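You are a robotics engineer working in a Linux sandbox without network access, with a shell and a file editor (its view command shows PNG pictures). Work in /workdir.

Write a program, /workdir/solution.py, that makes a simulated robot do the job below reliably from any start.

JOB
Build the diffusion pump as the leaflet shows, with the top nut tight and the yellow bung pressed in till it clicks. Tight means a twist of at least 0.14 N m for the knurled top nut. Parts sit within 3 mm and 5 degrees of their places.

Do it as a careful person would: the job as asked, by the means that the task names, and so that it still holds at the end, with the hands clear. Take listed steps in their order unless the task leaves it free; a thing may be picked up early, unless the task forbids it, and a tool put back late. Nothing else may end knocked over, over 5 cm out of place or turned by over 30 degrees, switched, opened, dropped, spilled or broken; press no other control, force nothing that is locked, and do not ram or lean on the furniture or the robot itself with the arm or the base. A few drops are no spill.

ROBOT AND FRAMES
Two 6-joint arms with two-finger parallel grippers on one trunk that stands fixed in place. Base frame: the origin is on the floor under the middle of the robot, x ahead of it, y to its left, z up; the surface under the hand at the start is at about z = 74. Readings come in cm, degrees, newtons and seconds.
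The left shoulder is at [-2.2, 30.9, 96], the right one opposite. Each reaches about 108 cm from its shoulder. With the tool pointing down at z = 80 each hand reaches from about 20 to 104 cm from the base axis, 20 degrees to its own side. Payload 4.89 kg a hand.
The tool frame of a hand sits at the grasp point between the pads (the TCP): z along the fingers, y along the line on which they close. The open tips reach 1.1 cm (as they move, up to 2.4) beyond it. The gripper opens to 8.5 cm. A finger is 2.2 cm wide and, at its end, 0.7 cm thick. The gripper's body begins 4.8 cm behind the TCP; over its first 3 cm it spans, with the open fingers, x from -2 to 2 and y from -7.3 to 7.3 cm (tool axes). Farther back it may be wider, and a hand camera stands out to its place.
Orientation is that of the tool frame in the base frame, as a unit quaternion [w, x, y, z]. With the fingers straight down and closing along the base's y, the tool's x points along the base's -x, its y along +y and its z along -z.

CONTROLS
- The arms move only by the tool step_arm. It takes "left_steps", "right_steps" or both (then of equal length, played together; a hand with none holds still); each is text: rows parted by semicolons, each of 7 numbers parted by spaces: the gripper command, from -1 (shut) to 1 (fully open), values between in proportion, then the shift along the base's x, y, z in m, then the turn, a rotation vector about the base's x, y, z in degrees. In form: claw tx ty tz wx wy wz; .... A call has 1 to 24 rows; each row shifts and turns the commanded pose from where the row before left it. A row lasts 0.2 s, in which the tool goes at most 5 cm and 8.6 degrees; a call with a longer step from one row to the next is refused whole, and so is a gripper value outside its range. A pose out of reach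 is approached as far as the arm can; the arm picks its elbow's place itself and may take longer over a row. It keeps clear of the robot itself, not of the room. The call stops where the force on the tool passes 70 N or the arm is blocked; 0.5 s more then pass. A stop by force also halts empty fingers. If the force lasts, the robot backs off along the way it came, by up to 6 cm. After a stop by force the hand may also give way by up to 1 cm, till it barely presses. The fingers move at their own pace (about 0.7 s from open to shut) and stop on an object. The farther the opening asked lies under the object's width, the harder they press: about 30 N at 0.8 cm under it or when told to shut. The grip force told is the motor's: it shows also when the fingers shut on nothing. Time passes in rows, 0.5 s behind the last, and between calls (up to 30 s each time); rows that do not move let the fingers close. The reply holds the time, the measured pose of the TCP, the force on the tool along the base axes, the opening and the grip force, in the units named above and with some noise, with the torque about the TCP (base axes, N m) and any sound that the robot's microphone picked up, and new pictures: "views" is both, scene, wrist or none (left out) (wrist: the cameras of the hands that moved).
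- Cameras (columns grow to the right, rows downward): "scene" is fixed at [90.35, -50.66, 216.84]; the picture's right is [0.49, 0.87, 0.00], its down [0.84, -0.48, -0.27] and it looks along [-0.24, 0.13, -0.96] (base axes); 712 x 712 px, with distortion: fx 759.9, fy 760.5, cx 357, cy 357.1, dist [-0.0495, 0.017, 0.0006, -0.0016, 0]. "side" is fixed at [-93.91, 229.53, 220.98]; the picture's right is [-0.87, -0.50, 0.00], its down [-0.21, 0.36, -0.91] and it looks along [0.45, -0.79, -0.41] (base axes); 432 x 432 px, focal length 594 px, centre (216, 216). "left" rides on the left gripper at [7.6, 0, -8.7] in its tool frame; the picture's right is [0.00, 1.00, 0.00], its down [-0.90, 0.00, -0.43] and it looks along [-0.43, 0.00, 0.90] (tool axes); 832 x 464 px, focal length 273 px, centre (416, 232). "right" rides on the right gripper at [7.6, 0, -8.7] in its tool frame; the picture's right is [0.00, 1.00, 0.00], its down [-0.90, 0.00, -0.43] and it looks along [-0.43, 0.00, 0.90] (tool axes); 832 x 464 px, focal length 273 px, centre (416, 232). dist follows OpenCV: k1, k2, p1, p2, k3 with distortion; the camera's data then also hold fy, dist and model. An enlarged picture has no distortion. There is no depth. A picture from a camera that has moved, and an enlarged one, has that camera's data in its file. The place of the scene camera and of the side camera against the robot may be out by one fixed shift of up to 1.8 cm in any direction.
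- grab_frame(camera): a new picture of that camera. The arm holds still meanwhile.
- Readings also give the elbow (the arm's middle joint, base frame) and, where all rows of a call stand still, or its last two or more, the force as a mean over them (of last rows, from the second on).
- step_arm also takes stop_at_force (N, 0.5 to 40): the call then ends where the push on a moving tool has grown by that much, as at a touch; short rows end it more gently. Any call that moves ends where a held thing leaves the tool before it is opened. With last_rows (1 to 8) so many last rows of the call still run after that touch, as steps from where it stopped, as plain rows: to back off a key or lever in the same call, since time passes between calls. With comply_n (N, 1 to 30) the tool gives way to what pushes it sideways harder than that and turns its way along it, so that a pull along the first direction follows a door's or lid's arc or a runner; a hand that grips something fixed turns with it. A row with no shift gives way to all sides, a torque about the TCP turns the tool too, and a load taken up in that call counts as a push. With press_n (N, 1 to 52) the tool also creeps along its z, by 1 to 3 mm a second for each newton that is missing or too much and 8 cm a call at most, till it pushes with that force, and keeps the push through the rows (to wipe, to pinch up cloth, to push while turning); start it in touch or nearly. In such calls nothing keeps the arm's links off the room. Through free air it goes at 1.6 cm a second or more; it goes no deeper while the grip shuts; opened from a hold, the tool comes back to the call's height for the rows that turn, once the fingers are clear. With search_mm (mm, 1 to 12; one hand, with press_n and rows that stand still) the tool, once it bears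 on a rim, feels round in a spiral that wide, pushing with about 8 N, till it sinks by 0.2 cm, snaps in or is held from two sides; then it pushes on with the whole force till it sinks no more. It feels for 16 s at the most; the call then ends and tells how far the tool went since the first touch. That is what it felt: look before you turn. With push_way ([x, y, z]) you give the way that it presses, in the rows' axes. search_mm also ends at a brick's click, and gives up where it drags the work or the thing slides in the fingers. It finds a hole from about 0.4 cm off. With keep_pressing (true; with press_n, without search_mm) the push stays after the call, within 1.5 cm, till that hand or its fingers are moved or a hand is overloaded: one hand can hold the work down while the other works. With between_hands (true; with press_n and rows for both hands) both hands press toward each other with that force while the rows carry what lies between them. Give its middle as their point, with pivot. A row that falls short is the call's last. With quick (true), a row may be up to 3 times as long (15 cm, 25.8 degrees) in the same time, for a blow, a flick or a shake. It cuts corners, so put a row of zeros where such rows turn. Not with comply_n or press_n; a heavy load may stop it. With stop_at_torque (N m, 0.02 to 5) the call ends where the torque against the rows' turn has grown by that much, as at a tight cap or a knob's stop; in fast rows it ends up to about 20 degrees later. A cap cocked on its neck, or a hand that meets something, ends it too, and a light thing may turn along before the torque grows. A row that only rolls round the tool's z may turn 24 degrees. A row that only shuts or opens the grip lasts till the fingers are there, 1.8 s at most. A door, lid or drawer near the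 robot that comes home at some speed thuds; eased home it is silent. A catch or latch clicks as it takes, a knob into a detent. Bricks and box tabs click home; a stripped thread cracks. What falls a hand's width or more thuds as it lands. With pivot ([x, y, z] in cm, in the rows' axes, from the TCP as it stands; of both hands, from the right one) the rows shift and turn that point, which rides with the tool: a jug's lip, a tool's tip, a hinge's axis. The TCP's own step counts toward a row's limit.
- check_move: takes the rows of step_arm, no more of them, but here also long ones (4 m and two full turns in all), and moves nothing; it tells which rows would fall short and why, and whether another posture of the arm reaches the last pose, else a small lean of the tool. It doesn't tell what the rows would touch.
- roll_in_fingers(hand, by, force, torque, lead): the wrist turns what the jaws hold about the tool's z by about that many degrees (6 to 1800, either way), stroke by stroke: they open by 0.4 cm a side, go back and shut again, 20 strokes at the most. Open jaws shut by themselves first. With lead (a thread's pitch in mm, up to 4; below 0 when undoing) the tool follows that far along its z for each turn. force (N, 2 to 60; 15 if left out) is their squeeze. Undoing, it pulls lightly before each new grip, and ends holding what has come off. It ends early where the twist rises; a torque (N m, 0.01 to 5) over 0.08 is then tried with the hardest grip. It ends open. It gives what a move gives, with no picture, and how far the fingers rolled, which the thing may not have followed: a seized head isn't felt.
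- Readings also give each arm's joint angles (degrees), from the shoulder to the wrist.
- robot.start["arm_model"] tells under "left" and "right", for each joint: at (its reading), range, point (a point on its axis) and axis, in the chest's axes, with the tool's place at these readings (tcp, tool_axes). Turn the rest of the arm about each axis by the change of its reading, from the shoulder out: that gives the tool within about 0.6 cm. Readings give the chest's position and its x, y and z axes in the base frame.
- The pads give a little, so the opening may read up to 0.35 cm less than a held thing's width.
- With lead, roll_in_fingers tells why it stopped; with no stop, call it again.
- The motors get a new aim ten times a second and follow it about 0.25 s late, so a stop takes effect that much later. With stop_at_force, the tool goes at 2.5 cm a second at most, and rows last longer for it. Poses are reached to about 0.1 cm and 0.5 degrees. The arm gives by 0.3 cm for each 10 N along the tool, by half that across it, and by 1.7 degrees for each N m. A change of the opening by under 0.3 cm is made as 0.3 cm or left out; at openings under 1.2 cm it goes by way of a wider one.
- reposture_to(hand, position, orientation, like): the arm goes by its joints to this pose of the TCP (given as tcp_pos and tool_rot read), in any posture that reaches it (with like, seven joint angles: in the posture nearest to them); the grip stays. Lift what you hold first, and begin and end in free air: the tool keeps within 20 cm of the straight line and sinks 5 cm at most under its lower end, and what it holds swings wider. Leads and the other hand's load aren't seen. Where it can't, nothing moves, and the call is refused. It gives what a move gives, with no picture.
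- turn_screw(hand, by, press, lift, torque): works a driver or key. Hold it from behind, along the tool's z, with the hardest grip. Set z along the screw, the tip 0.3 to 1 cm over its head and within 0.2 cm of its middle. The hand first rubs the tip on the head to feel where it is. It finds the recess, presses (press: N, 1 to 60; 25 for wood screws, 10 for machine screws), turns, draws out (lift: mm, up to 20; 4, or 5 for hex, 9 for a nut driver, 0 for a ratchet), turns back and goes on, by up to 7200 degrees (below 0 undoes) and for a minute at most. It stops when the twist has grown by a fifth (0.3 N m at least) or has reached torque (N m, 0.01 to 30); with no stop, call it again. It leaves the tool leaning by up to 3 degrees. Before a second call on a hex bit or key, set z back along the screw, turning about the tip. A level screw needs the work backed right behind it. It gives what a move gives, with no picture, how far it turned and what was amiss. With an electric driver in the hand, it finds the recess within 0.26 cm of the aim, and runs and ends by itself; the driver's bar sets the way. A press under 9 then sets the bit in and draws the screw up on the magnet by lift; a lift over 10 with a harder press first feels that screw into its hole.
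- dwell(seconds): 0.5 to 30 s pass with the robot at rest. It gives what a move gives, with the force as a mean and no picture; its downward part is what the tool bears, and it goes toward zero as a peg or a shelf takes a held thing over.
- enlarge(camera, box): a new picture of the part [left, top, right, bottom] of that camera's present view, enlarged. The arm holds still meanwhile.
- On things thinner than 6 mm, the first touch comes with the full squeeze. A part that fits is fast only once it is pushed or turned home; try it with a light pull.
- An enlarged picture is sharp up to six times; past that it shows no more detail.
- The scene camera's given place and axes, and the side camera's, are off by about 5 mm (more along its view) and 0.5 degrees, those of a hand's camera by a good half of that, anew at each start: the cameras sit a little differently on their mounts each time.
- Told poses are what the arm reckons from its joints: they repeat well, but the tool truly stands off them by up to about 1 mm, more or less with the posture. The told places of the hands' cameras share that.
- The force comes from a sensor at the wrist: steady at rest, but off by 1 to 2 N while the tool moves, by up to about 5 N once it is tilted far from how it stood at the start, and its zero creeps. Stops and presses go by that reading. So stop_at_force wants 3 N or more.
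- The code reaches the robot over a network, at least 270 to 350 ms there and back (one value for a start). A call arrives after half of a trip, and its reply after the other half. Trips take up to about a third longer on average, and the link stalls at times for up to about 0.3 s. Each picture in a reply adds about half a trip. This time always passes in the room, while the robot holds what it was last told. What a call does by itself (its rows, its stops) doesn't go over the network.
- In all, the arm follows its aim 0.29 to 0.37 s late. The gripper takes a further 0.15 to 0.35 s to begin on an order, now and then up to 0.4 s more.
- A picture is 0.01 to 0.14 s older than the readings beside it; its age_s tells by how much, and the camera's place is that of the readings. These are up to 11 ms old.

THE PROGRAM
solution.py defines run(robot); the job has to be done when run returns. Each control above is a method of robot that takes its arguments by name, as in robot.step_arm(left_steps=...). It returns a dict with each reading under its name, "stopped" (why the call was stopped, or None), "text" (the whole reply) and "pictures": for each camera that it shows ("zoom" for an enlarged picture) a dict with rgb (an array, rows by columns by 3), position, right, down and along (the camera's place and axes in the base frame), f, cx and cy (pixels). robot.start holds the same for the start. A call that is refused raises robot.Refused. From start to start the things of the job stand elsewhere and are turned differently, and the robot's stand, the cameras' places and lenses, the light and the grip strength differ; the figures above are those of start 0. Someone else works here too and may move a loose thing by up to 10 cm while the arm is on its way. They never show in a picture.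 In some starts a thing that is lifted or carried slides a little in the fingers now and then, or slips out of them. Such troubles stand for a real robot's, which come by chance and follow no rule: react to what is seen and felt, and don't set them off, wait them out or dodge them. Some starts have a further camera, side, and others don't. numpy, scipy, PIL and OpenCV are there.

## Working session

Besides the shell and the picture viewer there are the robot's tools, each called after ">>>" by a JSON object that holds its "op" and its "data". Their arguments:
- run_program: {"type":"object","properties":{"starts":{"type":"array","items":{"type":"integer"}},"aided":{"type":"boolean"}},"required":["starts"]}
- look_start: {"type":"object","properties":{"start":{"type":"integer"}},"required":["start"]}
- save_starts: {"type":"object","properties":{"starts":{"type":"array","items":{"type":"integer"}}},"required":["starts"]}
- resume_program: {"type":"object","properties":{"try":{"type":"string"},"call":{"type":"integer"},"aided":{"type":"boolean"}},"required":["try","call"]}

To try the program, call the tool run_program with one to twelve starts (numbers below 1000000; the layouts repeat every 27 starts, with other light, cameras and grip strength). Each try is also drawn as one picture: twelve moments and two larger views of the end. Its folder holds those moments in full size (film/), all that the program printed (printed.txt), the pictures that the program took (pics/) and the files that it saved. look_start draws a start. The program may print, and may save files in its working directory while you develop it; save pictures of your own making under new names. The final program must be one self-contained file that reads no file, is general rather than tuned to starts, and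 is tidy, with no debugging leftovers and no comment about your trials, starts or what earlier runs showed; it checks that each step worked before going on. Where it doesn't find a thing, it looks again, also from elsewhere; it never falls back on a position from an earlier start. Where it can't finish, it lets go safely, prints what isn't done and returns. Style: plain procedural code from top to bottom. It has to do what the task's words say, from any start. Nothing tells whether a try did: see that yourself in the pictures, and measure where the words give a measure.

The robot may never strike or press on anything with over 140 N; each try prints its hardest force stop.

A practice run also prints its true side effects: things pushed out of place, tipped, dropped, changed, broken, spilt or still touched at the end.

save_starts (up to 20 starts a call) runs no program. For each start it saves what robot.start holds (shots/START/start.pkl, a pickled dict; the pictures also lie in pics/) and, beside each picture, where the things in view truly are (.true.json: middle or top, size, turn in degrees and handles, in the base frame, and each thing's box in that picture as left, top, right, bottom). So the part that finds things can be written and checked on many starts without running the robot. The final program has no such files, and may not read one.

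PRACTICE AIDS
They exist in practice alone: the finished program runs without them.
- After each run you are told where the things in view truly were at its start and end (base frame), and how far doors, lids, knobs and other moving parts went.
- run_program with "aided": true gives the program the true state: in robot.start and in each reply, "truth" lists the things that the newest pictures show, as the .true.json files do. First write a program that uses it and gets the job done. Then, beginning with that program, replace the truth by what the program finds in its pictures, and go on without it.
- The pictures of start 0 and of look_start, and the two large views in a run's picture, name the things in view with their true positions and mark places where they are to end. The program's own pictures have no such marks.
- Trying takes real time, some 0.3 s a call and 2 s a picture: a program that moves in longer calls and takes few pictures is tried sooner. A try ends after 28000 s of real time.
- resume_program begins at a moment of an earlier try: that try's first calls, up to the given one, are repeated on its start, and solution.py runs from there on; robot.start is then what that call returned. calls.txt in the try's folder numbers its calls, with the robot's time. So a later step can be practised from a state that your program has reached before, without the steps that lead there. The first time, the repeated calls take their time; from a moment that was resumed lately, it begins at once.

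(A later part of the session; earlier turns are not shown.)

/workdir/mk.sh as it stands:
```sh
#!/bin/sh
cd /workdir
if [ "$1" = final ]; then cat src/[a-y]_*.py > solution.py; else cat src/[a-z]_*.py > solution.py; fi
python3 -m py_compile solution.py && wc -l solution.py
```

```bash
cd /workdir && grep -n -E ">>|shut|slipped" runs/022_start33/log.txt | cut -c1-260
```

```text
27:[43 72]   shut right splash plate [ 48.18 -15.76  76.32   0.    -0.34] 4.32 (array([ 0.  , -0.  ,  2.33]), array([ 0.01,  0.  , -1.  ]))
29:[44 74] >> splash plate: the splash plate slipped out of the fingers
41:[61 100]   shut right splash plate [ 48.15 -15.75  76.32   0.    -0.34] 4.29 (array([-0.01, -0.  ,  2.33]), array([ 0.,  0., -1.]))
45:[75 130] >> splash plate: in place
50:[84 148]   shut right large chimney [61.29  5.38 77.31  0.11 -0.34] 3.6 (array([-0.  ,  0.  ,  3.31]), array([ 0.01,  0.  , -1.  ]))
54:[96 177] >> large chimney: in place
58:[104 194]   shut right large skirt [ 45.91 -54.22  76.31   0.    -0.11] 4.64 (array([-0.05,  0.  ,  2.33]), array([ 0.,  0., -1.]))
62:[117 224] >> large skirt: in place
68:[127 242]   shut right medium chimney [ 73.23 -42.14  77.05   0.    -0.23] 2.55 (array([-0.02,  0.  ,  3.06]), array([ 0.,  0., -1.]))
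73:[140 269] >> medium chimney: in place
77:[148 286]   shut right medium skirt [ 75.98 -53.11  76.46  -0.     0.23] 3.8 (array([0.02, 0.  , 2.43]), array([-0., -0., -1.]))
79:[150 290] >> medium skirt: the medium skirt slipped out of the fingers
87:[163 312]   shut right medium skirt [ 77.01 -50.89  76.39   0.     0.  ] 3.77 (array([-0.01,  0.  ,  2.4 ]), array([ 0., -0., -1.]))
92:[176 340] >> medium skirt: in place
96:[184 356]   shut right small chimney [ 56.79 -43.21  76.92   0.11  -0.34] 1.8 (array([-0.01,  0.  ,  2.93]), array([ 0.01,  0.  , -1.  ]))
101:[196 380] >> small chimney: in place
105:[206 402]   shut right small skirt [ 91.97 -55.56  76.77  67.33  29.91] 2.87 (array([ 0.65, -0.  ,  2.81]), array([-0.5 ,  0.  , -0.87]))
107:[209 409] >> small skirt: the small skirt slipped out of the fingers
113:[220 431]   shut right small skirt [ 74.35 -58.13  76.54  -0.11  -0.  ] 2.87 (array([-0.04,  0.  ,  1.04]), array([-0., -0.,  1.]))
115:[221 433] >> small skirt: the small skirt slipped out of the fingers
121:[232 454]   shut right small skirt [ 74.4  -58.2   76.55  -0.11   0.11] 2.87 (array([0.03, 0.  , 1.05]), array([ 0., -0.,  1.]))
122:[234 458] >> meet (array([48.65,  3.05, 94.  ]), np.float64(30.0))
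124:[246 493]   shut left small skirt [ 50.17   4.04  95.47  15.01 -89.97] 2.87 (array([-0.05,  0.  ,  2.58]), array([ 0.01,  0.  , -1.  ]))
126:[250 505] >> small skirt: the small skirt slipped out of the fingers
132:[262 532]   shut right small skirt [67.45  3.4  76.48 -0.11 -0.11] 2.99 (array([0.03, 0.  , 0.97]), array([-0.,  0.,  1.]))
133:[264 536] >> meet (array([48.65,  3.05, 94.  ]), np.float64(30.0))
135:[273 564]   shut left small skirt [ 50.3    3.97  95.49 176.55  90.12] 2.99 (array([-0.03,  0.  ,  2.55]), array([-0., -0., -1.]))
136:[277 576] >> handed left ('small skirt', array([-0.03,  0.  ,  2.55]), array([-0., -0., -1.]))
140:[289 606] >> set down left [ 54.81 -28.1   85.43  30.02  -0.06]
145:[299 628]   shut right small skirt [ 54.7  -28.19  76.57   0.46  -0.35] 2.99 (array([0.  , 0.  , 2.59]), array([ 0.01, -0.  , -1.  ]))
147:[300 634] >> small skirt: the small skirt slipped out of the fingers
153:[311 654]   shut right small skirt [ 52.62 -32.36  76.51   0.     0.  ] 2.99 (array([-0.01, -0.  ,  2.51]), array([ 0.,  0., -1.]))
158:[325 681] >> small skirt: in place
163:[334 699]   shut right top nut [ 80.73 -58.98  76.68  -0.     0.11] 2.09 (array([0.06, 0.  , 2.68]), array([-0., -0., -1.]))
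169:[349 890] >> top nut: in place
173:[358 909]   shut right cold cap [ 68.26 -42.88  76.5  -52.46  -0.26] 3.25 (array([-0.04, -0.  ,  2.49]), array([ 0.,  0., -1.]))
178:[371 937] >> cold cap: in place
182:[379 954]   shut right barrel [ 62.59 -19.36  85.29  -0.23   0.23] 5.71 (array([ 0.03, -0.  , 11.3 ]), array([-0.,  0., -1.]))
184:[381 961] >> barrel: the barrel slipped out of the fingers
190:[392 980]   shut right barrel [ 62.57 -19.42  85.39   0.46  -0.11] 5.68 (array([-0.06,  0.  , 11.38]), array([ 0.,  0., -1.]))
195:[407 1015] >> barrel: in place
199:[416 1033]   shut right bung [ 63.75 -54.06  77.58  -0.23  -0.23] 2.15 (array([0.02, 0.  , 3.56]), array([ 0., -0., -1.]))
204:[430 1061] >> bung: in place
```

```bash
cd /workdir && grep -n -E ">>|shut|slipped" runs/022_start41/log.txt | cut -c1-260
```

```text
22:[37 65]   shut right splash plate [ 59.06 -25.63  76.33  -7.45   0.34] 4.36 (array([-0.01,  0.  ,  2.32]), array([-0.01,  0.  , -1.  ]))
26:[51 97] >> splash plate: in place
30:[60 116]   shut right large chimney [ 63.47  -5.95  77.26 -37.45   0.15] 3.4 (array([-0.  ,  0.  ,  3.24]), array([-0., -0., -1.]))
34:[74 148] >> large chimney: in place
38:[82 166]   shut right large skirt [ 74.17 -28.14  76.29  -7.57   0.11] 4.6 (array([-0.03,  0.  ,  2.28]), array([-0.,  0., -1.]))
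42:[96 199] >> large skirt: in place
46:[105 218]   shut right medium chimney [ 61.62 -39.76  77.14  37.3    0.11] 2.6 (array([-0.  ,  0.  ,  3.14]), array([ 0.,  0., -1.]))
48:[106 221] >> medium chimney: the medium chimney slipped out of the fingers
54:[117 242]   shut right medium chimney [ 61.61 -39.72  77.12  37.2    0.4 ] 2.48 (array([0.  , 0.  , 3.13]), array([-0.01, -0.  , -1.  ]))
59:[131 276] >> medium chimney: in place
63:[139 294]   shut right medium skirt [ 52.48 -64.5   76.64   0.06 -15.06] 3.72 (array([-0.3 ,  0.  ,  2.64]), array([ 0.26, -0.  , -0.97]))
65:[141 298] >> medium skirt: the medium skirt slipped out of the fingers
71:[152 318]   shut right medium skirt [ 52.8  -64.    76.46   0.     0.23] 3.72 (array([-0.01, -0.  ,  2.45]), array([-0.,  0., -1.]))
76:[164 347] >> medium skirt: in place
80:[172 364]   shut right small chimney [ 75.16 -17.88  76.88  29.91   0.09] 1.76 (array([-0.03, -0.  ,  2.89]), array([-0.,  0., -1.]))
84:[184 390] >> small chimney: in place
88:[192 406]   shut right small skirt [ 50.82 -38.42  76.59  -0.11   0.11] 2.96 (array([0.03, 0.  , 2.58]), array([-0., -0., -1.]))
90:[196 415] >> small skirt: the small skirt slipped out of the fingers
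96:[207 435]   shut right small skirt [ 56.6  -30.07  76.49   0.     0.  ] 2.96 (array([0.01, 0.  , 1.  ]), array([-0., -0.,  1.]))
97:[209 442] >> meet (array([48.55,  3.1 , 94.  ]), np.float64(30.0))
99:[220 475]   shut left small skirt [ 50.05   4.    95.45 -48.43 -88.75] 3.0 (array([-0.04,  0.  ,  2.51]), array([-0.01,  0.  , -1.  ]))
100:[224 487] >> handed left ('small skirt', array([-0.04,  0.  ,  2.51]), array([-0.01,  0.  , -1.  ]))
104:[235 516] >> set down left [ 54.49 -21.78  85.39  30.27  -0.06]
108:[244 539]   shut right small skirt [ 54.48 -21.66  76.54   0.11  -0.11] 2.88 (array([-0.01, -0.  ,  2.55]), array([ 0.,  0., -1.]))
113:[258 567] >> small skirt: in place
117:[266 586]   shut right top nut [ 75.01 -73.74  76.6  -22.26   0.  ] 2.08 (array([-0.01, -0.  ,  2.58]), array([ 0.,  0., -1.]))
119:[268 590] >> top nut: the top nut slipped out of the fingers
125:[282 620]   shut right top nut [ 77.66 -66.61  76.58   0.23   0.23] 2.2 (array([-0.01,  0.  ,  2.57]), array([-0.,  0., -1.]))
127:[283 622] >> top nut: the top nut slipped out of the fingers
133:[294 642]   shut right top nut [ 77.73 -65.95  76.53   0.    -0.34] 2.16 (array([-0.05,  0.  ,  2.54]), array([ 0.01, -0.  , -1.  ]))
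139:[310 833] >> top nut: in place
143:[318 850]   shut right cold cap [ 64.27 -53.74  76.51   0.     0.  ] 3.24 (array([-0.02,  0.  ,  2.49]), array([-0., -0., -1.]))
147:[331 877] >> cold cap: in place
151:[339 893]   shut right barrel [ 64.47 -15.4   85.29  -0.23  -0.11] 5.76 (array([-0.07,  0.  , 11.26]), array([ 0., -0., -1.]))
156:[354 927] >> barrel: in place
160:[363 946]   shut right bung [ 72.48 -45.96  77.55   0.34   0.  ] 2.2 (array([-0.04, -0.  ,  3.53]), array([ 0.,  0., -1.]))
165:[377 974] >> bung: in place
```

View /workdir/runs/022_start33/film.png

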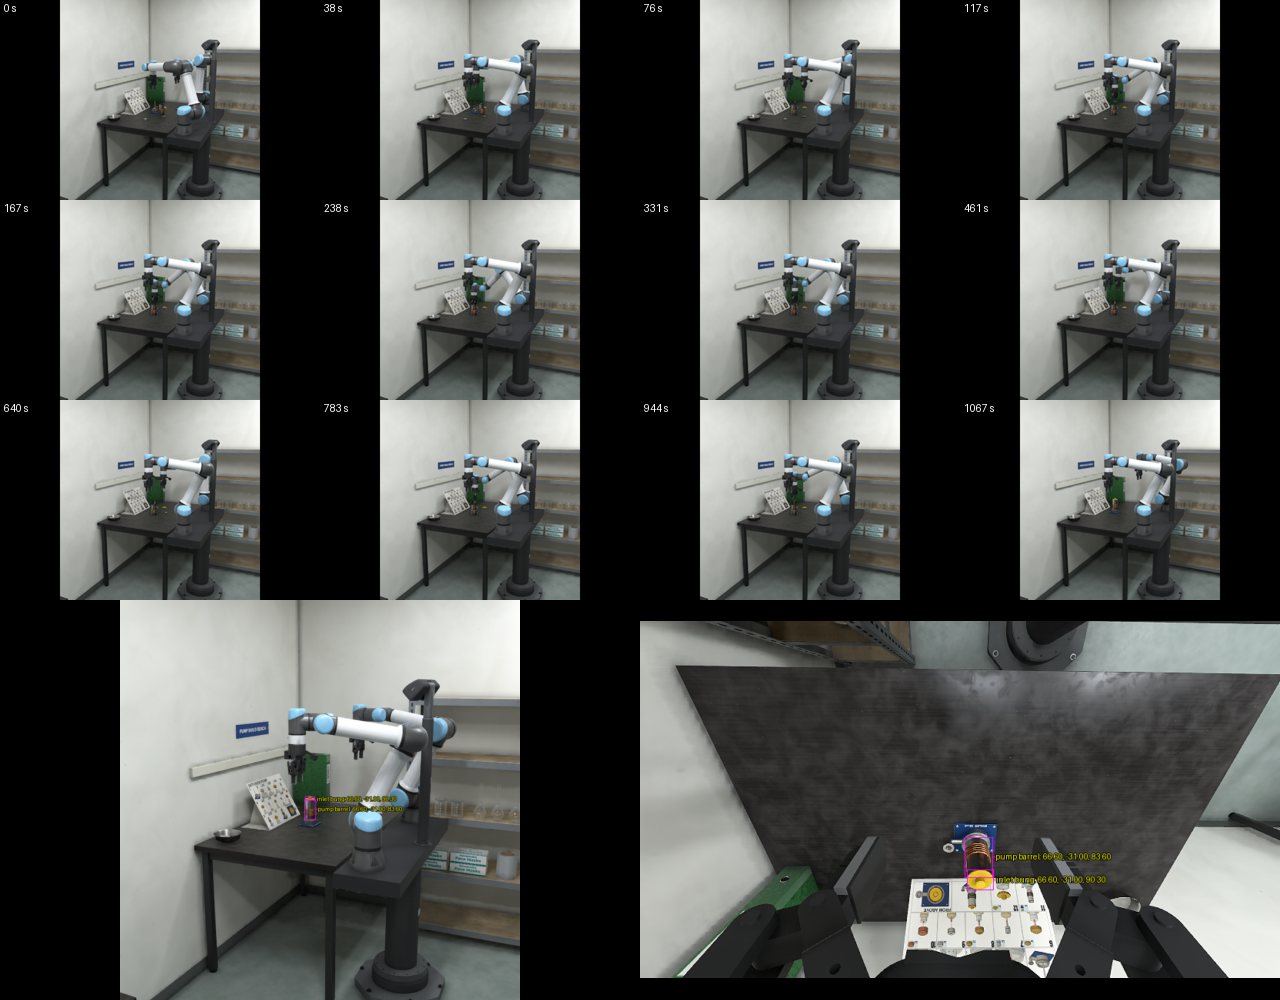

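```bash
cd /workdir && ./mk.sh final && grep -n -i -E "truth|debug|pickle|open\(|trial|start [0-9]" solution.py; tail -30 solution.py; python3 -m pyflakes solution.py 2>&1 | head; awk 'length>140' solution.py | wc -l
```

```text
1693 solution.py


def withdraw():
    """Puts down whatever is held and takes both hands away from the bench."""
    for hand in OTHER:
        if world["held"][hand]:
            set_down(hand)
    for hand in OTHER:
        travel(hand, REST[hand])


def run(robot):
    world.update({"robot": robot, "reply": robot.start, "built": [], "loose": {}, "last seen": {}, "failed grips": [],
                  "held": dict.fromkeys(OTHER), "claw": dict.fromkeys(OTHER, 1.0),
                  "mount": dict.fromkeys(OTHER, np.zeros(6))})
    try:
        learn_cell()
        for yaw, distance in LOOKS:
            survey(PARTS, yaw, distance)
        for name in PARTS:
            fit_part(name)
            world["built"].append(name)
            print(f"{name}: in place")
    except (Trouble, robot.Refused) as trouble:
        print(f"Stopped: {trouble}. Not done: {', '.join(name for name in PARTS if name not in world['built'])}.")
    try:
        if "bench" in world:
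            withdraw()
    except (Trouble, robot.Refused) as trouble:
        print(f"The hands could not be withdrawn: {trouble}.")
python3.13: No module named pyflakes
1
```

>>> {"op": "run_program", "data": {"starts": [15,16,17,18,19,20,21,22,23,24,25,26]}}

```text
start 15: the program ran to its end; ended at 926 s after 372 calls; force stops 0; side effects: none; picture: runs/023_start15/film.png
truly, at the start (base frame, cm): splash plate middle [71.7, 0.2, 74.4], turned 167.0 degrees; large chimney middle [75.1, 8.9, 75.2], turned -28.0 degrees; large jet skirt middle [70.8, -62.1, 74.7], turned -151.0 degrees; medium chimney middle [48.5, -34.1, 75.1], turned -171.0 degrees; medium jet skirt middle [82.1, -61.2, 74.7], turned 119.0 degrees; small chimney middle [73.1, -40.3, 75.0], turned -170.0 degrees; small jet skirt middle [54.4, -65.4, 74.7], turned -90.0 degrees; copper cold cap middle [61.3, -50.7, 74.8], turned 55.0 degrees; pump barrel middle [50.0, -17.5, 80.2], turned 160.0 degrees; knurled top nut middle [54.9, -42.1, 74.6], turned 73.0 degrees; inlet bung middle [53.4, -28.0, 75.2], turned 95.0 degrees; cap middle [6.7, -64.5, 92.7], turned -171.0 degrees; lab bottle middle [6.7, -64.5, 86.6], turned -171.0 degrees
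truly, at the end (base frame, cm): splash plate middle [66.6, -31.0, 77.8], turned 162.0 degrees; large chimney middle [66.6, -31.0, 79.5], turned -33.0 degrees; large jet skirt middle [66.6, -31.0, 80.5], turned -156.0 degrees; medium chimney middle [66.6, -31.0, 82.4], turned -176.0 degrees; medium jet skirt middle [66.6, -31.0, 83.3], turned 121.0 degrees; small chimney middle [66.7, -31.0, 85.1], turned -146.0 degrees; copper cold cap middle [66.7, -31.0, 87.5], turned 54.0 degrees; pump barrel middle [66.7, -31.1, 83.6], turned 160.0 degrees; knurled top nut middle [66.6, -31.0, 87.3], turned 33.0 degrees; inlet bung middle [66.7, -31.1, 90.3], turned 138.0 degrees
splash plate: in place
large chimney: in place
large skirt: in place
medium chimney: in place
medium skirt: the medium skirt slipped out of the fingers
medium skirt: the medium skirt slipped out of the fingers
medium skirt: in place
small chimney: in place
small skirt: in place
top nut: in place
cold cap: in place
barrel: in place
bung: the bung slipped out of the fingers
bung: the bung slipped out of the fingers
bung: the fingers shut to 0.0 cm, which is not its width
bung: in place

start 16: the program ran to its end; ended at 997 s after 419 calls; force stops 0; side effects: none; picture: runs/023_start16/film.png
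truly, at the start (base frame, cm): splash plate middle [91.8, -2.3, 74.4], turned -15.0 degrees; large chimney middle [70.1, -5.4, 75.2], turned 137.0 degrees; large jet skirt middle [73.0, -22.9, 74.7], turned 69.0 degrees; medium chimney middle [79.9, -20.1, 75.1], turned 34.0 degrees; medium jet skirt middle [78.4, -51.3, 74.7], turned -91.0 degrees; small chimney middle [101.0, 0.6, 75.0], turned 130.0 degrees; small jet skirt middle [84.3, -44.8, 74.7], turned -112.0 degrees; copper cold cap middle [88.2, -55.6, 74.8], turned 44.0 degrees; pump barrel middle [91.3, -11.8, 80.2], turned 67.0 degrees; knurled top nut middle [81.7, -57.8, 74.6], turned 32.0 degrees; inlet bung middle [66.9, -33.6, 75.2], turned -158.0 degrees; cap middle [26.7, -64.5, 92.7], turned -171.0 degrees; lab bottle middle [26.7, -64.5, 86.6], turned -171.0 degrees; lab beaker middle [14.8, -64.5, 84.5], turned -178.0 degrees
truly, at the end (base frame, cm): splash plate middle [86.6, -31.0, 77.8], turned -16.0 degrees; large chimney middle [86.6, -30.9, 79.5], turned 144.0 degrees; large jet skirt middle [86.6, -30.9, 80.5], turned 77.0 degrees; medium chimney middle [86.6, -31.0, 82.4], turned 34.0 degrees; small jet skirt middle [86.6, -30.9, 85.9], turned -149.0 degrees; pump barrel middle [86.6, -30.9, 83.6], turned 52.0 degrees; inlet bung middle [86.6, -30.9, 90.3], turned -158.0 degrees; cap middle [26.7, -64.5, 92.7], turned -171.0 degrees; lab bottle middle [26.7, -64.5, 86.6], turned -171.0 degrees
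splash plate: in place
large chimney: in place
large skirt: the large skirt slipped out of the fingers
large skirt: in place
medium chimney: in place
medium skirt: in place
small chimney: in place
small skirt: in place
top nut: the top nut slipped out of the fingers
top nut: in place
cold cap: in place
barrel: in place
bung: in place

start 17: the program ran to its end; ended at 749 s after 281 calls; force stops 0; side effects: none; picture: runs/023_start17/film.png
truly, at the start (base frame, cm): splash plate middle [50.7, -27.8, 74.4], turned -36.0 degrees; large chimney middle [57.9, -38.1, 75.2], turned 117.0 degrees; large jet skirt middle [83.0, -74.0, 74.7], turned -139.0 degrees; medium chimney middle [86.4, -15.8, 75.1], turned 110.0 degrees; medium jet skirt middle [68.4, -62.6, 74.7], turned 89.0 degrees; small chimney middle [83.7, -36.1, 75.0], turned 148.0 degrees; small jet skirt middle [76.5, -61.8, 74.7], turned 84.0 degrees; copper cold cap middle [75.7, -55.8, 74.8], turned 174.0 degrees; pump barrel middle [80.4, 1.8, 80.2], turned -71.0 degrees; knurled top nut middle [65.8, -37.8, 74.6], turned -110.0 degrees; inlet bung middle [73.5, -73.0, 75.2], turned 5.0 degrees; cap middle [16.7, -74.5, 92.7], turned -171.0 degrees; lab bottle middle [16.7, -74.5, 86.6], turned -171.0 degrees
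truly, at the end (base frame, cm): splash plate middle [76.6, -40.9, 77.8], turned -39.0 degrees; large chimney middle [76.6, -40.9, 79.5], turned 113.0 degrees; large jet skirt middle [76.7, -40.9, 80.5], turned -136.0 degrees; medium chimney middle [76.7, -41.0, 82.4], turned 109.0 degrees; medium jet skirt middle [76.6, -40.9, 83.3], turned 89.0 degrees; small chimney middle [76.7, -40.9, 85.1], turned 141.0 degrees; small jet skirt middle [76.6, -40.9, 85.9], turned 120.0 degrees; copper cold cap middle [76.6, -40.9, 87.5], turned 129.0 degrees; pump barrel middle [76.5, -40.9, 83.6], turned -71.0 degrees; knurled top nut middle [76.6, -41.0, 87.3], turned -153.0 degrees; inlet bung middle [76.5, -40.9, 90.3], turned 6.0 degrees
splash plate: in place
large chimney: in place
large skirt: in place
medium chimney: in place
medium skirt: in place
small chimney: in place
small skirt: in place
top nut: in place
cold cap: in place
barrel: in place
bung: in place

start 18: the program ran to its end; ended at 752 s after 291 calls; force stops 0; side effects: none; picture: runs/023_start18/film.png
truly, at the start (base frame, cm): splash plate middle [75.2, -7.9, 74.4], turned -96.0 degrees; large chimney middle [55.0, -29.7, 75.2], turned -68.0 degrees; large jet skirt middle [81.1, -38.8, 74.7], turned 14.0 degrees; medium chimney middle [62.2, -38.3, 75.1], turned 34.0 degrees; medium jet skirt middle [77.6, -64.7, 74.7], turned -51.0 degrees; small chimney middle [66.3, -30.6, 75.0], turned 54.0 degrees; small jet skirt middle [79.6, -55.4, 74.7], turned -33.0 degrees; copper cold cap middle [85.1, -63.3, 74.8], turned -97.0 degrees; pump barrel middle [77.3, -18.1, 80.2], turned 154.0 degrees; knurled top nut middle [69.0, -52.9, 74.6], turned -106.0 degrees;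 inlet bung middle [58.8, -46.8, 75.2], turned -140.0 degrees
truly, at the end (base frame, cm): splash plate middle [71.6, -40.9, 77.8], turned -80.0 degrees; large chimney middle [71.6, -41.0, 79.5], turned -77.0 degrees; large jet skirt middle [71.6, -40.9, 80.5], turned 29.0 degrees; medium chimney middle [71.7, -41.0, 82.4], turned 35.0 degrees; medium jet skirt middle [71.6, -40.9, 83.3], turned -46.0 degrees; small chimney middle [71.6, -41.0, 85.1], turned 71.0 degrees; small jet skirt middle [71.7, -41.0, 85.9], turned -34.0 degrees; copper cold cap middle [71.6, -41.0, 87.5], turned -97.0 degrees; pump barrel middle [71.6, -41.0, 83.6], turned 154.0 degrees; knurled top nut middle [71.6, -41.0, 87.3], turned -81.0 degrees; inlet bung middle [71.6, -41.0, 90.3], turned -140.0 degrees
splash plate: in place
large chimney: in place
large skirt: in place
medium chimney: in place
medium skirt: in place
small chimney: in place
small skirt: in place
top nut: the top nut slipped out of the fingers
top nut: in place
cold cap: in place
barrel: in place
bung: in place

start 19: the program ran to its end; ended at 827 s after 334 calls; force stops 0; side effects: none; picture: runs/023_start19/film.png
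truly, at the start (base frame, cm): splash plate middle [77.4, -0.4, 74.4], turned -139.0 degrees; large chimney middle [95.1, -8.7, 75.2], turned -9.0 degrees; large jet skirt middle [72.8, -47.6, 74.7], turned 122.0 degrees; medium chimney middle [92.1, -24.7, 75.1], turned -152.0 degrees; medium jet skirt middle [83.1, -51.3, 74.7], turned -118.0 degrees; small chimney middle [87.4, -8.4, 75.0], turned -58.0 degrees; small jet skirt middle [76.6, -28.4, 74.7], turned 30.0 degrees; copper cold cap middle [95.2, -57.5, 74.8], turned 46.0 degrees; pump barrel middle [76.5, -17.1, 80.2], turned 88.0 degrees; knurled top nut middle [68.4, -54.9, 74.6], turned -49.0 degrees; inlet bung middle [70.8, -36.6, 75.2], turned -50.0 degrees; cap middle [26.7, -69.5, 92.7], turned -171.0 degrees; lab bottle middle [26.7, -69.5, 86.6], turned -171.0 degrees
truly, at the end (base frame, cm): splash plate middle [86.6, -35.9, 77.8], turned -133.0 degrees; large chimney middle [86.6, -35.9, 79.5], turned 77.0 degrees; large jet skirt middle [86.7, -35.9, 80.5], turned 123.0 degrees; medium chimney middle [86.7, -36.0, 82.4], turned -150.0 degrees; medium jet skirt middle [86.7, -35.9, 83.3], turned -126.0 degrees; small chimney middle [86.6, -36.0, 85.1], turned -102.0 degrees; copper cold cap middle [86.7, -35.9, 87.5], turned 31.0 degrees; pump barrel middle [86.7, -36.0, 83.6], turned 88.0 degrees; knurled top nut middle [86.6, -36.0, 87.3], turned -89.0 degrees; inlet bung middle [86.7, -36.0, 90.3], turned -50.0 degrees; cap middle [26.7, -69.5, 92.7], turned -171.0 degrees
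splash plate: in place
large chimney: in place
large skirt: in place
medium chimney: in place
medium skirt: in place
small chimney: the fingers shut to 0.0 cm, which is not its width
small chimney: in place
small skirt: in place
top nut: in place
cold cap: in place
barrel: in place
bung: in place

start 20: the program ran to its end; ended at 759 s after 301 calls; force stops 0; side effects: none; picture: runs/023_start20/film.png
truly, at the start (base frame, cm): splash plate middle [59.0, -19.0, 74.4], turned -132.0 degrees; large chimney middle [59.0, -1.3, 75.2], turned 143.0 degrees; large jet skirt middle [57.1, -46.4, 74.7], turned 2.0 degrees; medium chimney middle [77.0, -32.9, 75.1], turned 110.0 degrees; medium jet skirt middle [57.3, -30.4, 74.7], turned -87.0 degrees; small chimney middle [75.6, -0.2, 75.0], turned -9.0 degrees; small jet skirt middle [54.9, -64.4, 74.7], turned -130.0 degrees; copper cold cap middle [76.3, -41.6, 74.8], turned -29.0 degrees; pump barrel middle [71.0, -10.2, 80.2], turned -70.0 degrees; knurled top nut middle [90.8, -60.3, 74.6], turned -30.0 degrees; inlet bung middle [66.5, -69.4, 75.2], turned -79.0 degrees; lab bottle middle [6.7, -64.5, 86.6], turned -171.0 degrees
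truly, at the end (base frame, cm): splash plate middle [66.7, -31.0, 77.8], turned -140.0 degrees; large chimney middle [66.6, -31.0, 79.5], turned 144.0 degrees; large jet skirt middle [66.6, -31.0, 80.5], turned 2.0 degrees; medium chimney middle [66.6, -31.0, 82.4], turned 95.0 degrees; medium jet skirt middle [66.6, -31.0, 83.3], turned -87.0 degrees; small chimney middle [66.6, -31.0, 85.1], turned -9.0 degrees; copper cold cap middle [66.6, -30.9, 87.5], turned -28.0 degrees; pump barrel middle [66.6, -31.0, 83.6], turned -69.0 degrees; inlet bung middle [66.6, -31.0, 90.3], turned -79.0 degrees
splash plate: in place
large chimney: in place
large skirt: in place
medium chimney: in place
medium skirt: in place
small chimney: in place
small skirt: in place
top nut: in place
cold cap: in place
barrel: in place
bung: in place

start 21: the program ran to its end; ended at 989 s after 397 calls; force stops 0; side effects: none; picture: runs/023_start21/film.png
truly, at the start (base frame, cm): splash plate middle [70.0, -5.5, 74.4], turned -52.0 degrees; large chimney middle [85.2, -27.3, 75.2], turned -42.0 degrees; large jet skirt middle [73.9, -66.9, 74.7], turned 27.0 degrees; medium chimney middle [94.1, 1.1, 75.1], turned 178.0 degrees; medium jet skirt middle [69.5, -48.9, 74.7], turned 78.0 degrees; small chimney middle [83.4, -1.4, 75.0], turned -139.0 degrees; small jet skirt middle [100.3, -57.8, 74.7], turned 154.0 degrees; copper cold cap middle [53.6, -54.3, 74.8], turned 54.0 degrees; pump barrel middle [57.9, -25.7, 80.2], turned 154.0 degrees; knurled top nut middle [96.5, -63.0, 74.6], turned -27.0 degrees; inlet bung middle [65.2, -36.9, 75.2], turned 123.0 degrees; cap middle [16.7, -64.5, 92.7], turned -171.0 degrees; lab bottle middle [16.7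, -64.5, 86.6], turned -171.0 degrees; lab beaker middle [4.8, -64.5, 84.5], turned -178.0 degrees
truly, at the end (base frame, cm): splash plate middle [76.6, -31.0, 77.8], turned -47.0 degrees; large chimney middle [76.6, -31.0, 79.5], turned -41.0 degrees; large jet skirt middle [76.7, -31.0, 80.5], turned 26.0 degrees; medium chimney middle [76.6, -31.0, 82.4], turned 165.0 degrees; medium jet skirt middle [76.6, -30.9, 83.3], turned 75.0 degrees; small chimney middle [76.5, -31.0, 85.1], turned -141.0 degrees; copper cold cap middle [76.6, -31.0, 87.5], turned 47.0 degrees; pump barrel middle [76.6, -30.9, 83.6], turned 154.0 degrees; inlet bung middle [76.6, -30.9, 90.3], turned 123.0 degrees; cap middle [16.7, -64.5, 92.7], turned -171.0 degrees
splash plate: in place
large chimney: in place
large skirt: in place
medium chimney: in place
medium skirt: in place
small chimney: in place
small skirt: the small skirt slipped out of the fingers
small skirt: in place
top nut: in place
cold cap: in place
barrel: in place
bung: in place

start 22: the program ran to its end; ended at 854 s after 316 calls; force stops 0; side effects: none; picture: runs/023_start22/film.png
truly, at the start (base frame, cm): splash plate middle [74.3, -18.5, 74.4], turned -6.0 degrees; large chimney middle [74.9, -29.5, 75.2], turned -77.0 degrees; large jet skirt middle [94.0, -52.0, 74.7], turned 179.0 degrees; medium chimney middle [92.2, -19.1, 75.1], turned -153.0 degrees; medium jet skirt middle [77.5, -48.7, 74.7], turned -135.0 degrees; small chimney middle [94.3, -3.1, 75.0], turned 91.0 degrees; small jet skirt middle [92.2, -58.5, 74.7], turned 111.0 degrees; copper cold cap middle [88.7, -65.2, 74.8], turned 2.0 degrees; pump barrel middle [80.0, -1.6, 80.2], turned -102.0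 degrees; knurled top nut middle [76.8, -38.7, 74.6], turned -74.0 degrees; inlet bung middle [87.2, -42.1, 75.2], turned -172.0 degrees; cap middle [26.7, -64.5, 92.7], turned -171.0 degrees; lab bottle middle [26.7, -64.5, 86.6], turned -171.0 degrees
truly, at the end (base frame, cm): splash plate middle [86.6, -31.0, 77.8], turned -9.0 degrees; large chimney middle [86.7, -31.0, 79.5], turned -70.0 degrees; large jet skirt middle [86.6, -31.0, 80.5], turned 157.0 degrees; medium chimney middle [86.7, -31.0, 82.4], turned -162.0 degrees; medium jet skirt middle [86.6, -31.0, 83.3], turned -147.0 degrees; small jet skirt middle [86.6, -31.0, 85.9], turned -143.0 degrees; copper cold cap middle [86.7, -31.0, 87.4], turned 9.0 degrees; pump barrel middle [86.6, -30.9, 83.6], turned -101.0 degrees; knurled top nut middle [86.6, -31.0, 87.2], turned 108.0 degrees; inlet bung middle [86.6, -30.9, 90.3], turned 90.0 degrees; cap middle [26.7, -64.5, 92.7], turned -171.0 degrees; lab bottle middle [26.7, -64.5, 86.6], turned -171.0 degrees
splash plate: in place
large chimney: in place
large skirt: in place
medium chimney: in place
medium skirt: in place
small chimney: in place
small skirt: in place
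top nut: in place
cold cap: in place
barrel: in place
bung: in place

start 23: the program ran to its end; ended at 728 s after 287 calls; force stops 0; side effects: none; picture: runs/023_start23/film.png
truly, at the start (base frame, cm): splash plate middle [69.8, 8.8, 74.4], turned -81.0 degrees; large chimney middle [75.7, -24.0, 75.2], turned -69.0 degrees; large jet skirt middle [57.5, -17.6, 74.7], turned 10.0 degrees; medium chimney middle [48.3, -25.7, 75.1], turned 12.0 degrees; medium jet skirt middle [73.8, -44.6, 74.7], turned 115.0 degrees; small chimney middle [78.9, -17.2, 75.0], turned 106.0 degrees; small jet skirt middle [67.4, -57.4, 74.7], turned -163.0 degrees; copper cold cap middle [61.7, -62.6, 74.8], turned -165.0 degrees; pump barrel middle [50.6, -34.1, 80.2], turned 29.0 degrees; knurled top nut middle [81.1, -62.4, 74.6], turned 174.0 degrees; inlet bung middle [75.7, -34.7, 75.2], turned 108.0 degrees
truly, at the end (base frame, cm): splash plate middle [66.6, -31.0, 77.8], turned -78.0 degrees; large chimney middle [66.6, -31.0, 79.5], turned -75.0 degrees; large jet skirt middle [66.6, -31.0, 80.5], turned 13.0 degrees; medium chimney middle [66.6, -31.0, 82.4], turned -47.0 degrees; medium jet skirt middle [66.6, -30.9, 83.3], turned 114.0 degrees; small chimney middle [66.6, -31.0, 85.1], turned 107.0 degrees; small jet skirt middle [66.6, -30.9, 85.9], turned -164.0 degrees; copper cold cap middle [66.6, -31.0, 87.5], turned -166.0 degrees; pump barrel middle [66.7, -31.0, 83.6], turned 29.0 degrees; knurled top nut middle [66.6, -31.0, 87.3], turned 135.0 degrees; inlet bung middle [66.7, -31.0, 90.3], turned 86.0 degrees
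splash plate: in place
large chimney: in place
large skirt: in place
medium chimney: in place
medium skirt: in place
small chimney: the fingers shut to 0.0 cm, which is not its width
small chimney: in place
small skirt: in place
top nut: in place
cold cap: in place
barrel: in place
bung: in place

start 24: the program ran to its end; ended at 777 s after 290 calls; force stops 0; side effects: none; picture: runs/023_start24/film.png
truly, at the start (base frame, cm): splash plate middle [74.7, -15.7, 74.4], turned 130.0 degrees; large chimney middle [72.2, -7.7, 75.2], turned -66.0 degrees; large jet skirt middle [75.5, -59.6, 74.7], turned -21.0 degrees; medium chimney middle [66.5, -15.4, 75.1], turned -171.0 degrees; medium jet skirt middle [67.6, -41.1, 74.7], turned -90.0 degrees; small chimney middle [84.6, -27.5, 75.0], turned 162.0 degrees; small jet skirt middle [58.8, -37.5, 74.7], turned -159.0 degrees; copper cold cap middle [86.6, -40.1, 74.8], turned 28.0 degrees; pump barrel middle [83.0, -15.5, 80.2], turned 96.0 degrees; knurled top nut middle [64.3, -24.9, 74.6], turned -119.0 degrees; inlet bung middle [90.7, -60.8, 75.2], turned 114.0 degrees
truly, at the end (base frame, cm): splash plate middle [76.6, -30.9, 77.8], turned 148.0 degrees; large chimney middle [76.6, -31.0, 79.5], turned -72.0 degrees; large jet skirt middle [76.6, -30.9, 80.5], turned -19.0 degrees; medium chimney middle [76.6, -30.9, 82.4], turned -171.0 degrees; medium jet skirt middle [76.7, -30.9, 83.3], turned -90.0 degrees; small jet skirt middle [76.6, -31.0, 85.9], turned -160.0 degrees; copper cold cap middle [76.5, -31.0, 87.5], turned 28.0 degrees; pump barrel middle [76.6, -30.9, 83.6], turned 96.0 degrees; knurled top nut middle [76.6, -31.0, 87.3], turned -154.0 degrees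; inlet bung middle [76.6, -30.9, 90.3], turned 114.0 degrees
splash plate: the fingers shut to 0.0 cm, which is not its width
splash plate: in place
large chimney: in place
large skirt: in place
medium chimney: in place
medium skirt: in place
small chimney: in place
small skirt: in place
top nut: in place
cold cap: in place
barrel: in place
bung: in place

start 25: the program ran to its end; ended at 740 s after 298 calls; force stops 0; side effects: none; picture: runs/023_start25/film.png
truly, at the start (base frame, cm): splash plate middle [82.6, -12.9, 74.4], turned -82.0 degrees; large chimney middle [77.8, 2.1, 75.2], turned 71.0 degrees; large jet skirt middle [83.4, -41.3, 74.7], turned 59.0 degrees; medium chimney middle [80.6, -5.6, 75.1], turned -118.0 degrees; medium jet skirt middle [71.3, -55.1, 74.7], turned -87.0 degrees; small chimney middle [63.4, -10.8, 75.0], turned 95.0 degrees; small jet skirt middle [68.8, -16.2, 74.7], turned -146.0 degrees; copper cold cap middle [79.4, -70.9, 74.8], turned -129.0 degrees; pump barrel middle [65.2, -29.1, 80.2], turned 122.0 degrees; knurled top nut middle [76.8, -60.7, 74.6], turned 11.0 degrees; inlet bung middle [72.4, -44.1, 75.2], turned -132.0 degrees; cap middle [16.7, -64.5, 92.7], turned -171.0 degrees; lab bottle middle [16.7, -64.5, 86.6], turned -171.0 degrees
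truly, at the end (base frame, cm): splash plate middle [76.6, -30.9, 77.8], turned -80.0 degrees; large chimney middle [76.6, -31.0, 79.5], turned 74.0 degrees; large jet skirt middle [76.6, -31.0, 80.5], turned 76.0 degrees; medium chimney middle [76.6, -31.0, 82.4], turned -117.0 degrees; medium jet skirt middle [76.7, -30.9, 83.3], turned -87.0 degrees; small chimney middle [76.6, -31.0, 85.1], turned 95.0 degrees; small jet skirt middle [76.6, -31.0, 85.9], turned -146.0 degrees; copper cold cap middle [76.7, -31.0, 87.5], turned -130.0 degrees; pump barrel middle [76.6, -31.0, 83.6], turned 124.0 degrees; knurled top nut middle [76.6, -31.0, 87.3], turned -47.0 degrees; inlet bung middle [76.6, -31.0, 90.3], turned -139.0 degrees; cap middle [16.7, -64.5, 92.7], turned -171.0 degrees
splash plate: in place
large chimney: in place
large skirt: in place
medium chimney: in place
medium skirt: in place
small chimney: in place
small skirt: in place
top nut: the top nut slipped out of the fingers
top nut: in place
cold cap: in place
barrel: caught 0.6 cm too high
barrel: in place
bung: in place

start 26: the program ran to its end; ended at 817 s after 329 calls; force stops 0; side effects: none; picture: runs/023_start26/film.png
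truly, at the start (base frame, cm): splash plate middle [88.6, -3.2, 74.4], turned 15.0 degrees; large chimney middle [80.0, -22.8, 75.2], turned 94.0 degrees; large jet skirt middle [49.2, -26.4, 74.7], turned -175.0 degrees; medium chimney middle [79.0, -2.9, 75.1], turned -122.0 degrees; medium jet skirt middle [59.1, -42.4, 74.7], turned -37.0 degrees; small chimney middle [82.4, -9.7, 75.0], turned 6.0 degrees; small jet skirt middle [62.6, -28.9, 74.7], turned -109.0 degrees; copper cold cap middle [75.5, -51.8, 74.8], turned 160.0 degrees; pump barrel middle [59.2, -6.5, 80.2], turned -110.0 degrees; knurled top nut middle [54.9, -31.3, 74.6], turned 145.0 degrees; inlet bung middle [69.4, -44.6, 75.2], turned 80.0 degrees
truly, at the end (base frame, cm): splash plate middle [71.6, -30.9, 77.8], turned 22.0 degrees; large chimney middle [71.6, -31.0, 79.5], turned 108.0 degrees; large jet skirt middle [71.6, -31.0, 80.5], turned -173.0 degrees; medium chimney middle [71.6, -31.0, 82.4], turned -102.0 degrees; medium jet skirt middle [71.7, -31.0, 83.3], turned -40.0 degrees; small chimney middle [71.7, -31.0, 85.1], turned -40.0 degrees; small jet skirt middle [71.6, -30.9, 85.9], turned -109.0 degrees; copper cold cap middle [71.6, -30.9, 87.5], turned 160.0 degrees; pump barrel middle [71.7, -31.0, 83.6], turned -110.0 degrees; knurled top nut middle [71.6, -31.0, 87.3], turned 112.0 degrees; inlet bung middle [71.7, -31.0, 90.3], turned 50.0 degrees
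splash plate: in place
large chimney: the fingers shut to 0.0 cm, which is not its width
large chimney: in place
large skirt: in place
medium chimney: in place
medium skirt: in place
small chimney: the small chimney slipped out of the fingers
small chimney: in place
small skirt: in place
top nut: in place
cold cap: in place
barrel: in place
bung: in place
```

```bash
cd /workdir && ls runs/023_start22 runs/023_start22/film | head -40; ls runs/023_start22/pics | wc -l; ls runs/023_start22/pics | tail -5; grep -n -i -E "roll_in|press_n" runs/023_start22/calls.txt | cut -c1-400; head -5 runs/023_start22/calls.txt | cut -c1-300
```

```text
runs/023_start22:
calls.txt
film
film.png
pics
printed.txt
solution.py

runs/023_start22/film:
00_0s.png
01_23s.png
02_62s.png
03_90s.png
04_132s.png
05_169s.png
06_238s.png
07_294s.png
08_409s.png
09_589s.png
10_790s.png
11_854s.png
158
343_zoom.png
355_zoom.json
355_zoom.png
364_zoom.json
364_zoom.png
221:221 523.9 s roll_in_fingers
222:222 589.0 s roll_in_fingers
223:223 640.8 s roll_in_fingers
1 3.5 s step_arm
2 5.2 s step_arm
3 5.5 s grab_frame
4 9.3 s step_arm
5 9.7 s grab_frame
```

```bash
cd /workdir && sed -n 218,232p runs/023_start22/calls.txt; ls runs/023_start22/pics | grep png | tr '\n' ' '; cat runs/023_start22/pics/364_zoom.json | head -c 600
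```

```text
218 455.0 s step_arm
219 457.4 s step_arm
220 458.8 s step_arm
221 523.9 s roll_in_fingers
222 589.0 s roll_in_fingers
223 640.8 s roll_in_fingers
224 642.8 s step_arm
225 644.6 s step_arm
226 647.0 s step_arm
227 647.4 s enlarge
228 650.4 s step_arm
229 655.6 s step_arm
230 656.0 s grab_frame
231 656.6 s enlarge
232 658.3 s step_arm
000_left.png 000_right.png 000_scene.png 000_side.png 004_right.png 006_right.png 007_zoom.png 010_zoom.png 013_zoom.png 015_zoom.png 018_zoom.png 021_zoom.png 024_right.png 025_zoom.png 026_zoom.png 027_zoom.png 028_zoom.png 029_zoom.png 030_zoom.png 032_zoom.png 033_zoom.png 036_right.png 037_zoom.png 038_zoom.png 041_right.png 042_zoom.png 046_right.png 047_zoom.png 060_zoom.png 071_zoom.png 074_right.png 075_zoom.png 089_zoom.png 099_zoom.png 102_right.png 103_zoom.png 114_zoom.png 124_zoom.png 129_right.png 130_zoom.png 141_zoom.png 150_zoom.png 154_right.png 155_zoom.png 165_zoom.png 174_zoom.png 178_right.png 179_zoom.png 188_zoom.png 190_zoom.png 199_right.png 200_zoom.png 201_zoom.png 210_zoom.png 219_zoom.png 222_right.png 223_zoom.png 233_zoom.png 242_zoom.png 245_right.png 246_zoom.png 256_zoom.png 272_zoom.png 275_right.png 276_zoom.png 284_zoom.png 287_zoom.png 295_right.png 296_zoom.png 307_zoom.png 314_zoom.png 317_right.png 318_zoom.png 329_zoom.png 337_zoom.png 342_right.png 343_zoom.png 355_zoom.png 364_zoom.png {"position": [77.01, -30.89, 102.9], "right": [0.0011, 1.0, 0.0004], "down": [0.7946, -0.0011, 0.6071], "along": [0.6071, -0.0002, -0.7946], "f": 776.4, "cx": 411.7, "cy": 219.2, "age_s": 0.023}
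```

```bash
cd /workdir && cat > endsheet.py <<'EOF'
import sys,glob,os,json,cv2,numpy as np
run=sys.argv[1];starts=sys.argv[2:]
rows=[]
for s in starts:
    d=f'runs/{run}_start{s}'
    calls=[l.split() for l in open(d+'/calls.txt') if l.strip()]
    pics=[p for p in sorted(glob.glob(d+'/pics/*.png'),key=lambda p:int(os.path.basename(p).split('_')[0])) if not os.path.basename(p).startswith('000')]
    pc=[i for i,c in enumerate(calls) if c[-1] in('grab_frame','enlarge')]
    last=max(i for i,c in enumerate(calls) if c[-1]=='roll_in_fingers')
    assert len(pc)==len(pics),(len(pc),len(pics))
    k=next(j for j,i in enumerate(pc) if i>last)
    ims=[]
    for p in (pics[k],pics[-1]):
        im=cv2.imread(p);h,w=im.shape[:2]
        im=cv2.resize(im[:,w//2-h//2:w//2+h//2],(250,250),interpolation=cv2.INTER_AREA);cv2.putText(im,s,(4,18),0,.6,(0,255,255),2);ims.append(im)
    rows.append(np.hstack(ims))
while len(rows)%3: rows.append(rows[0]*0)
cv2.imwrite(f'end_{run}.png',np.vstack([np.hstack(rows[i:i+3]) for i in range(0,len(rows),3)]))
EOF
python endsheet.py 023 15 16 17 18 19 20 21 22 23 24 25 26
```

```text
(no output)
```

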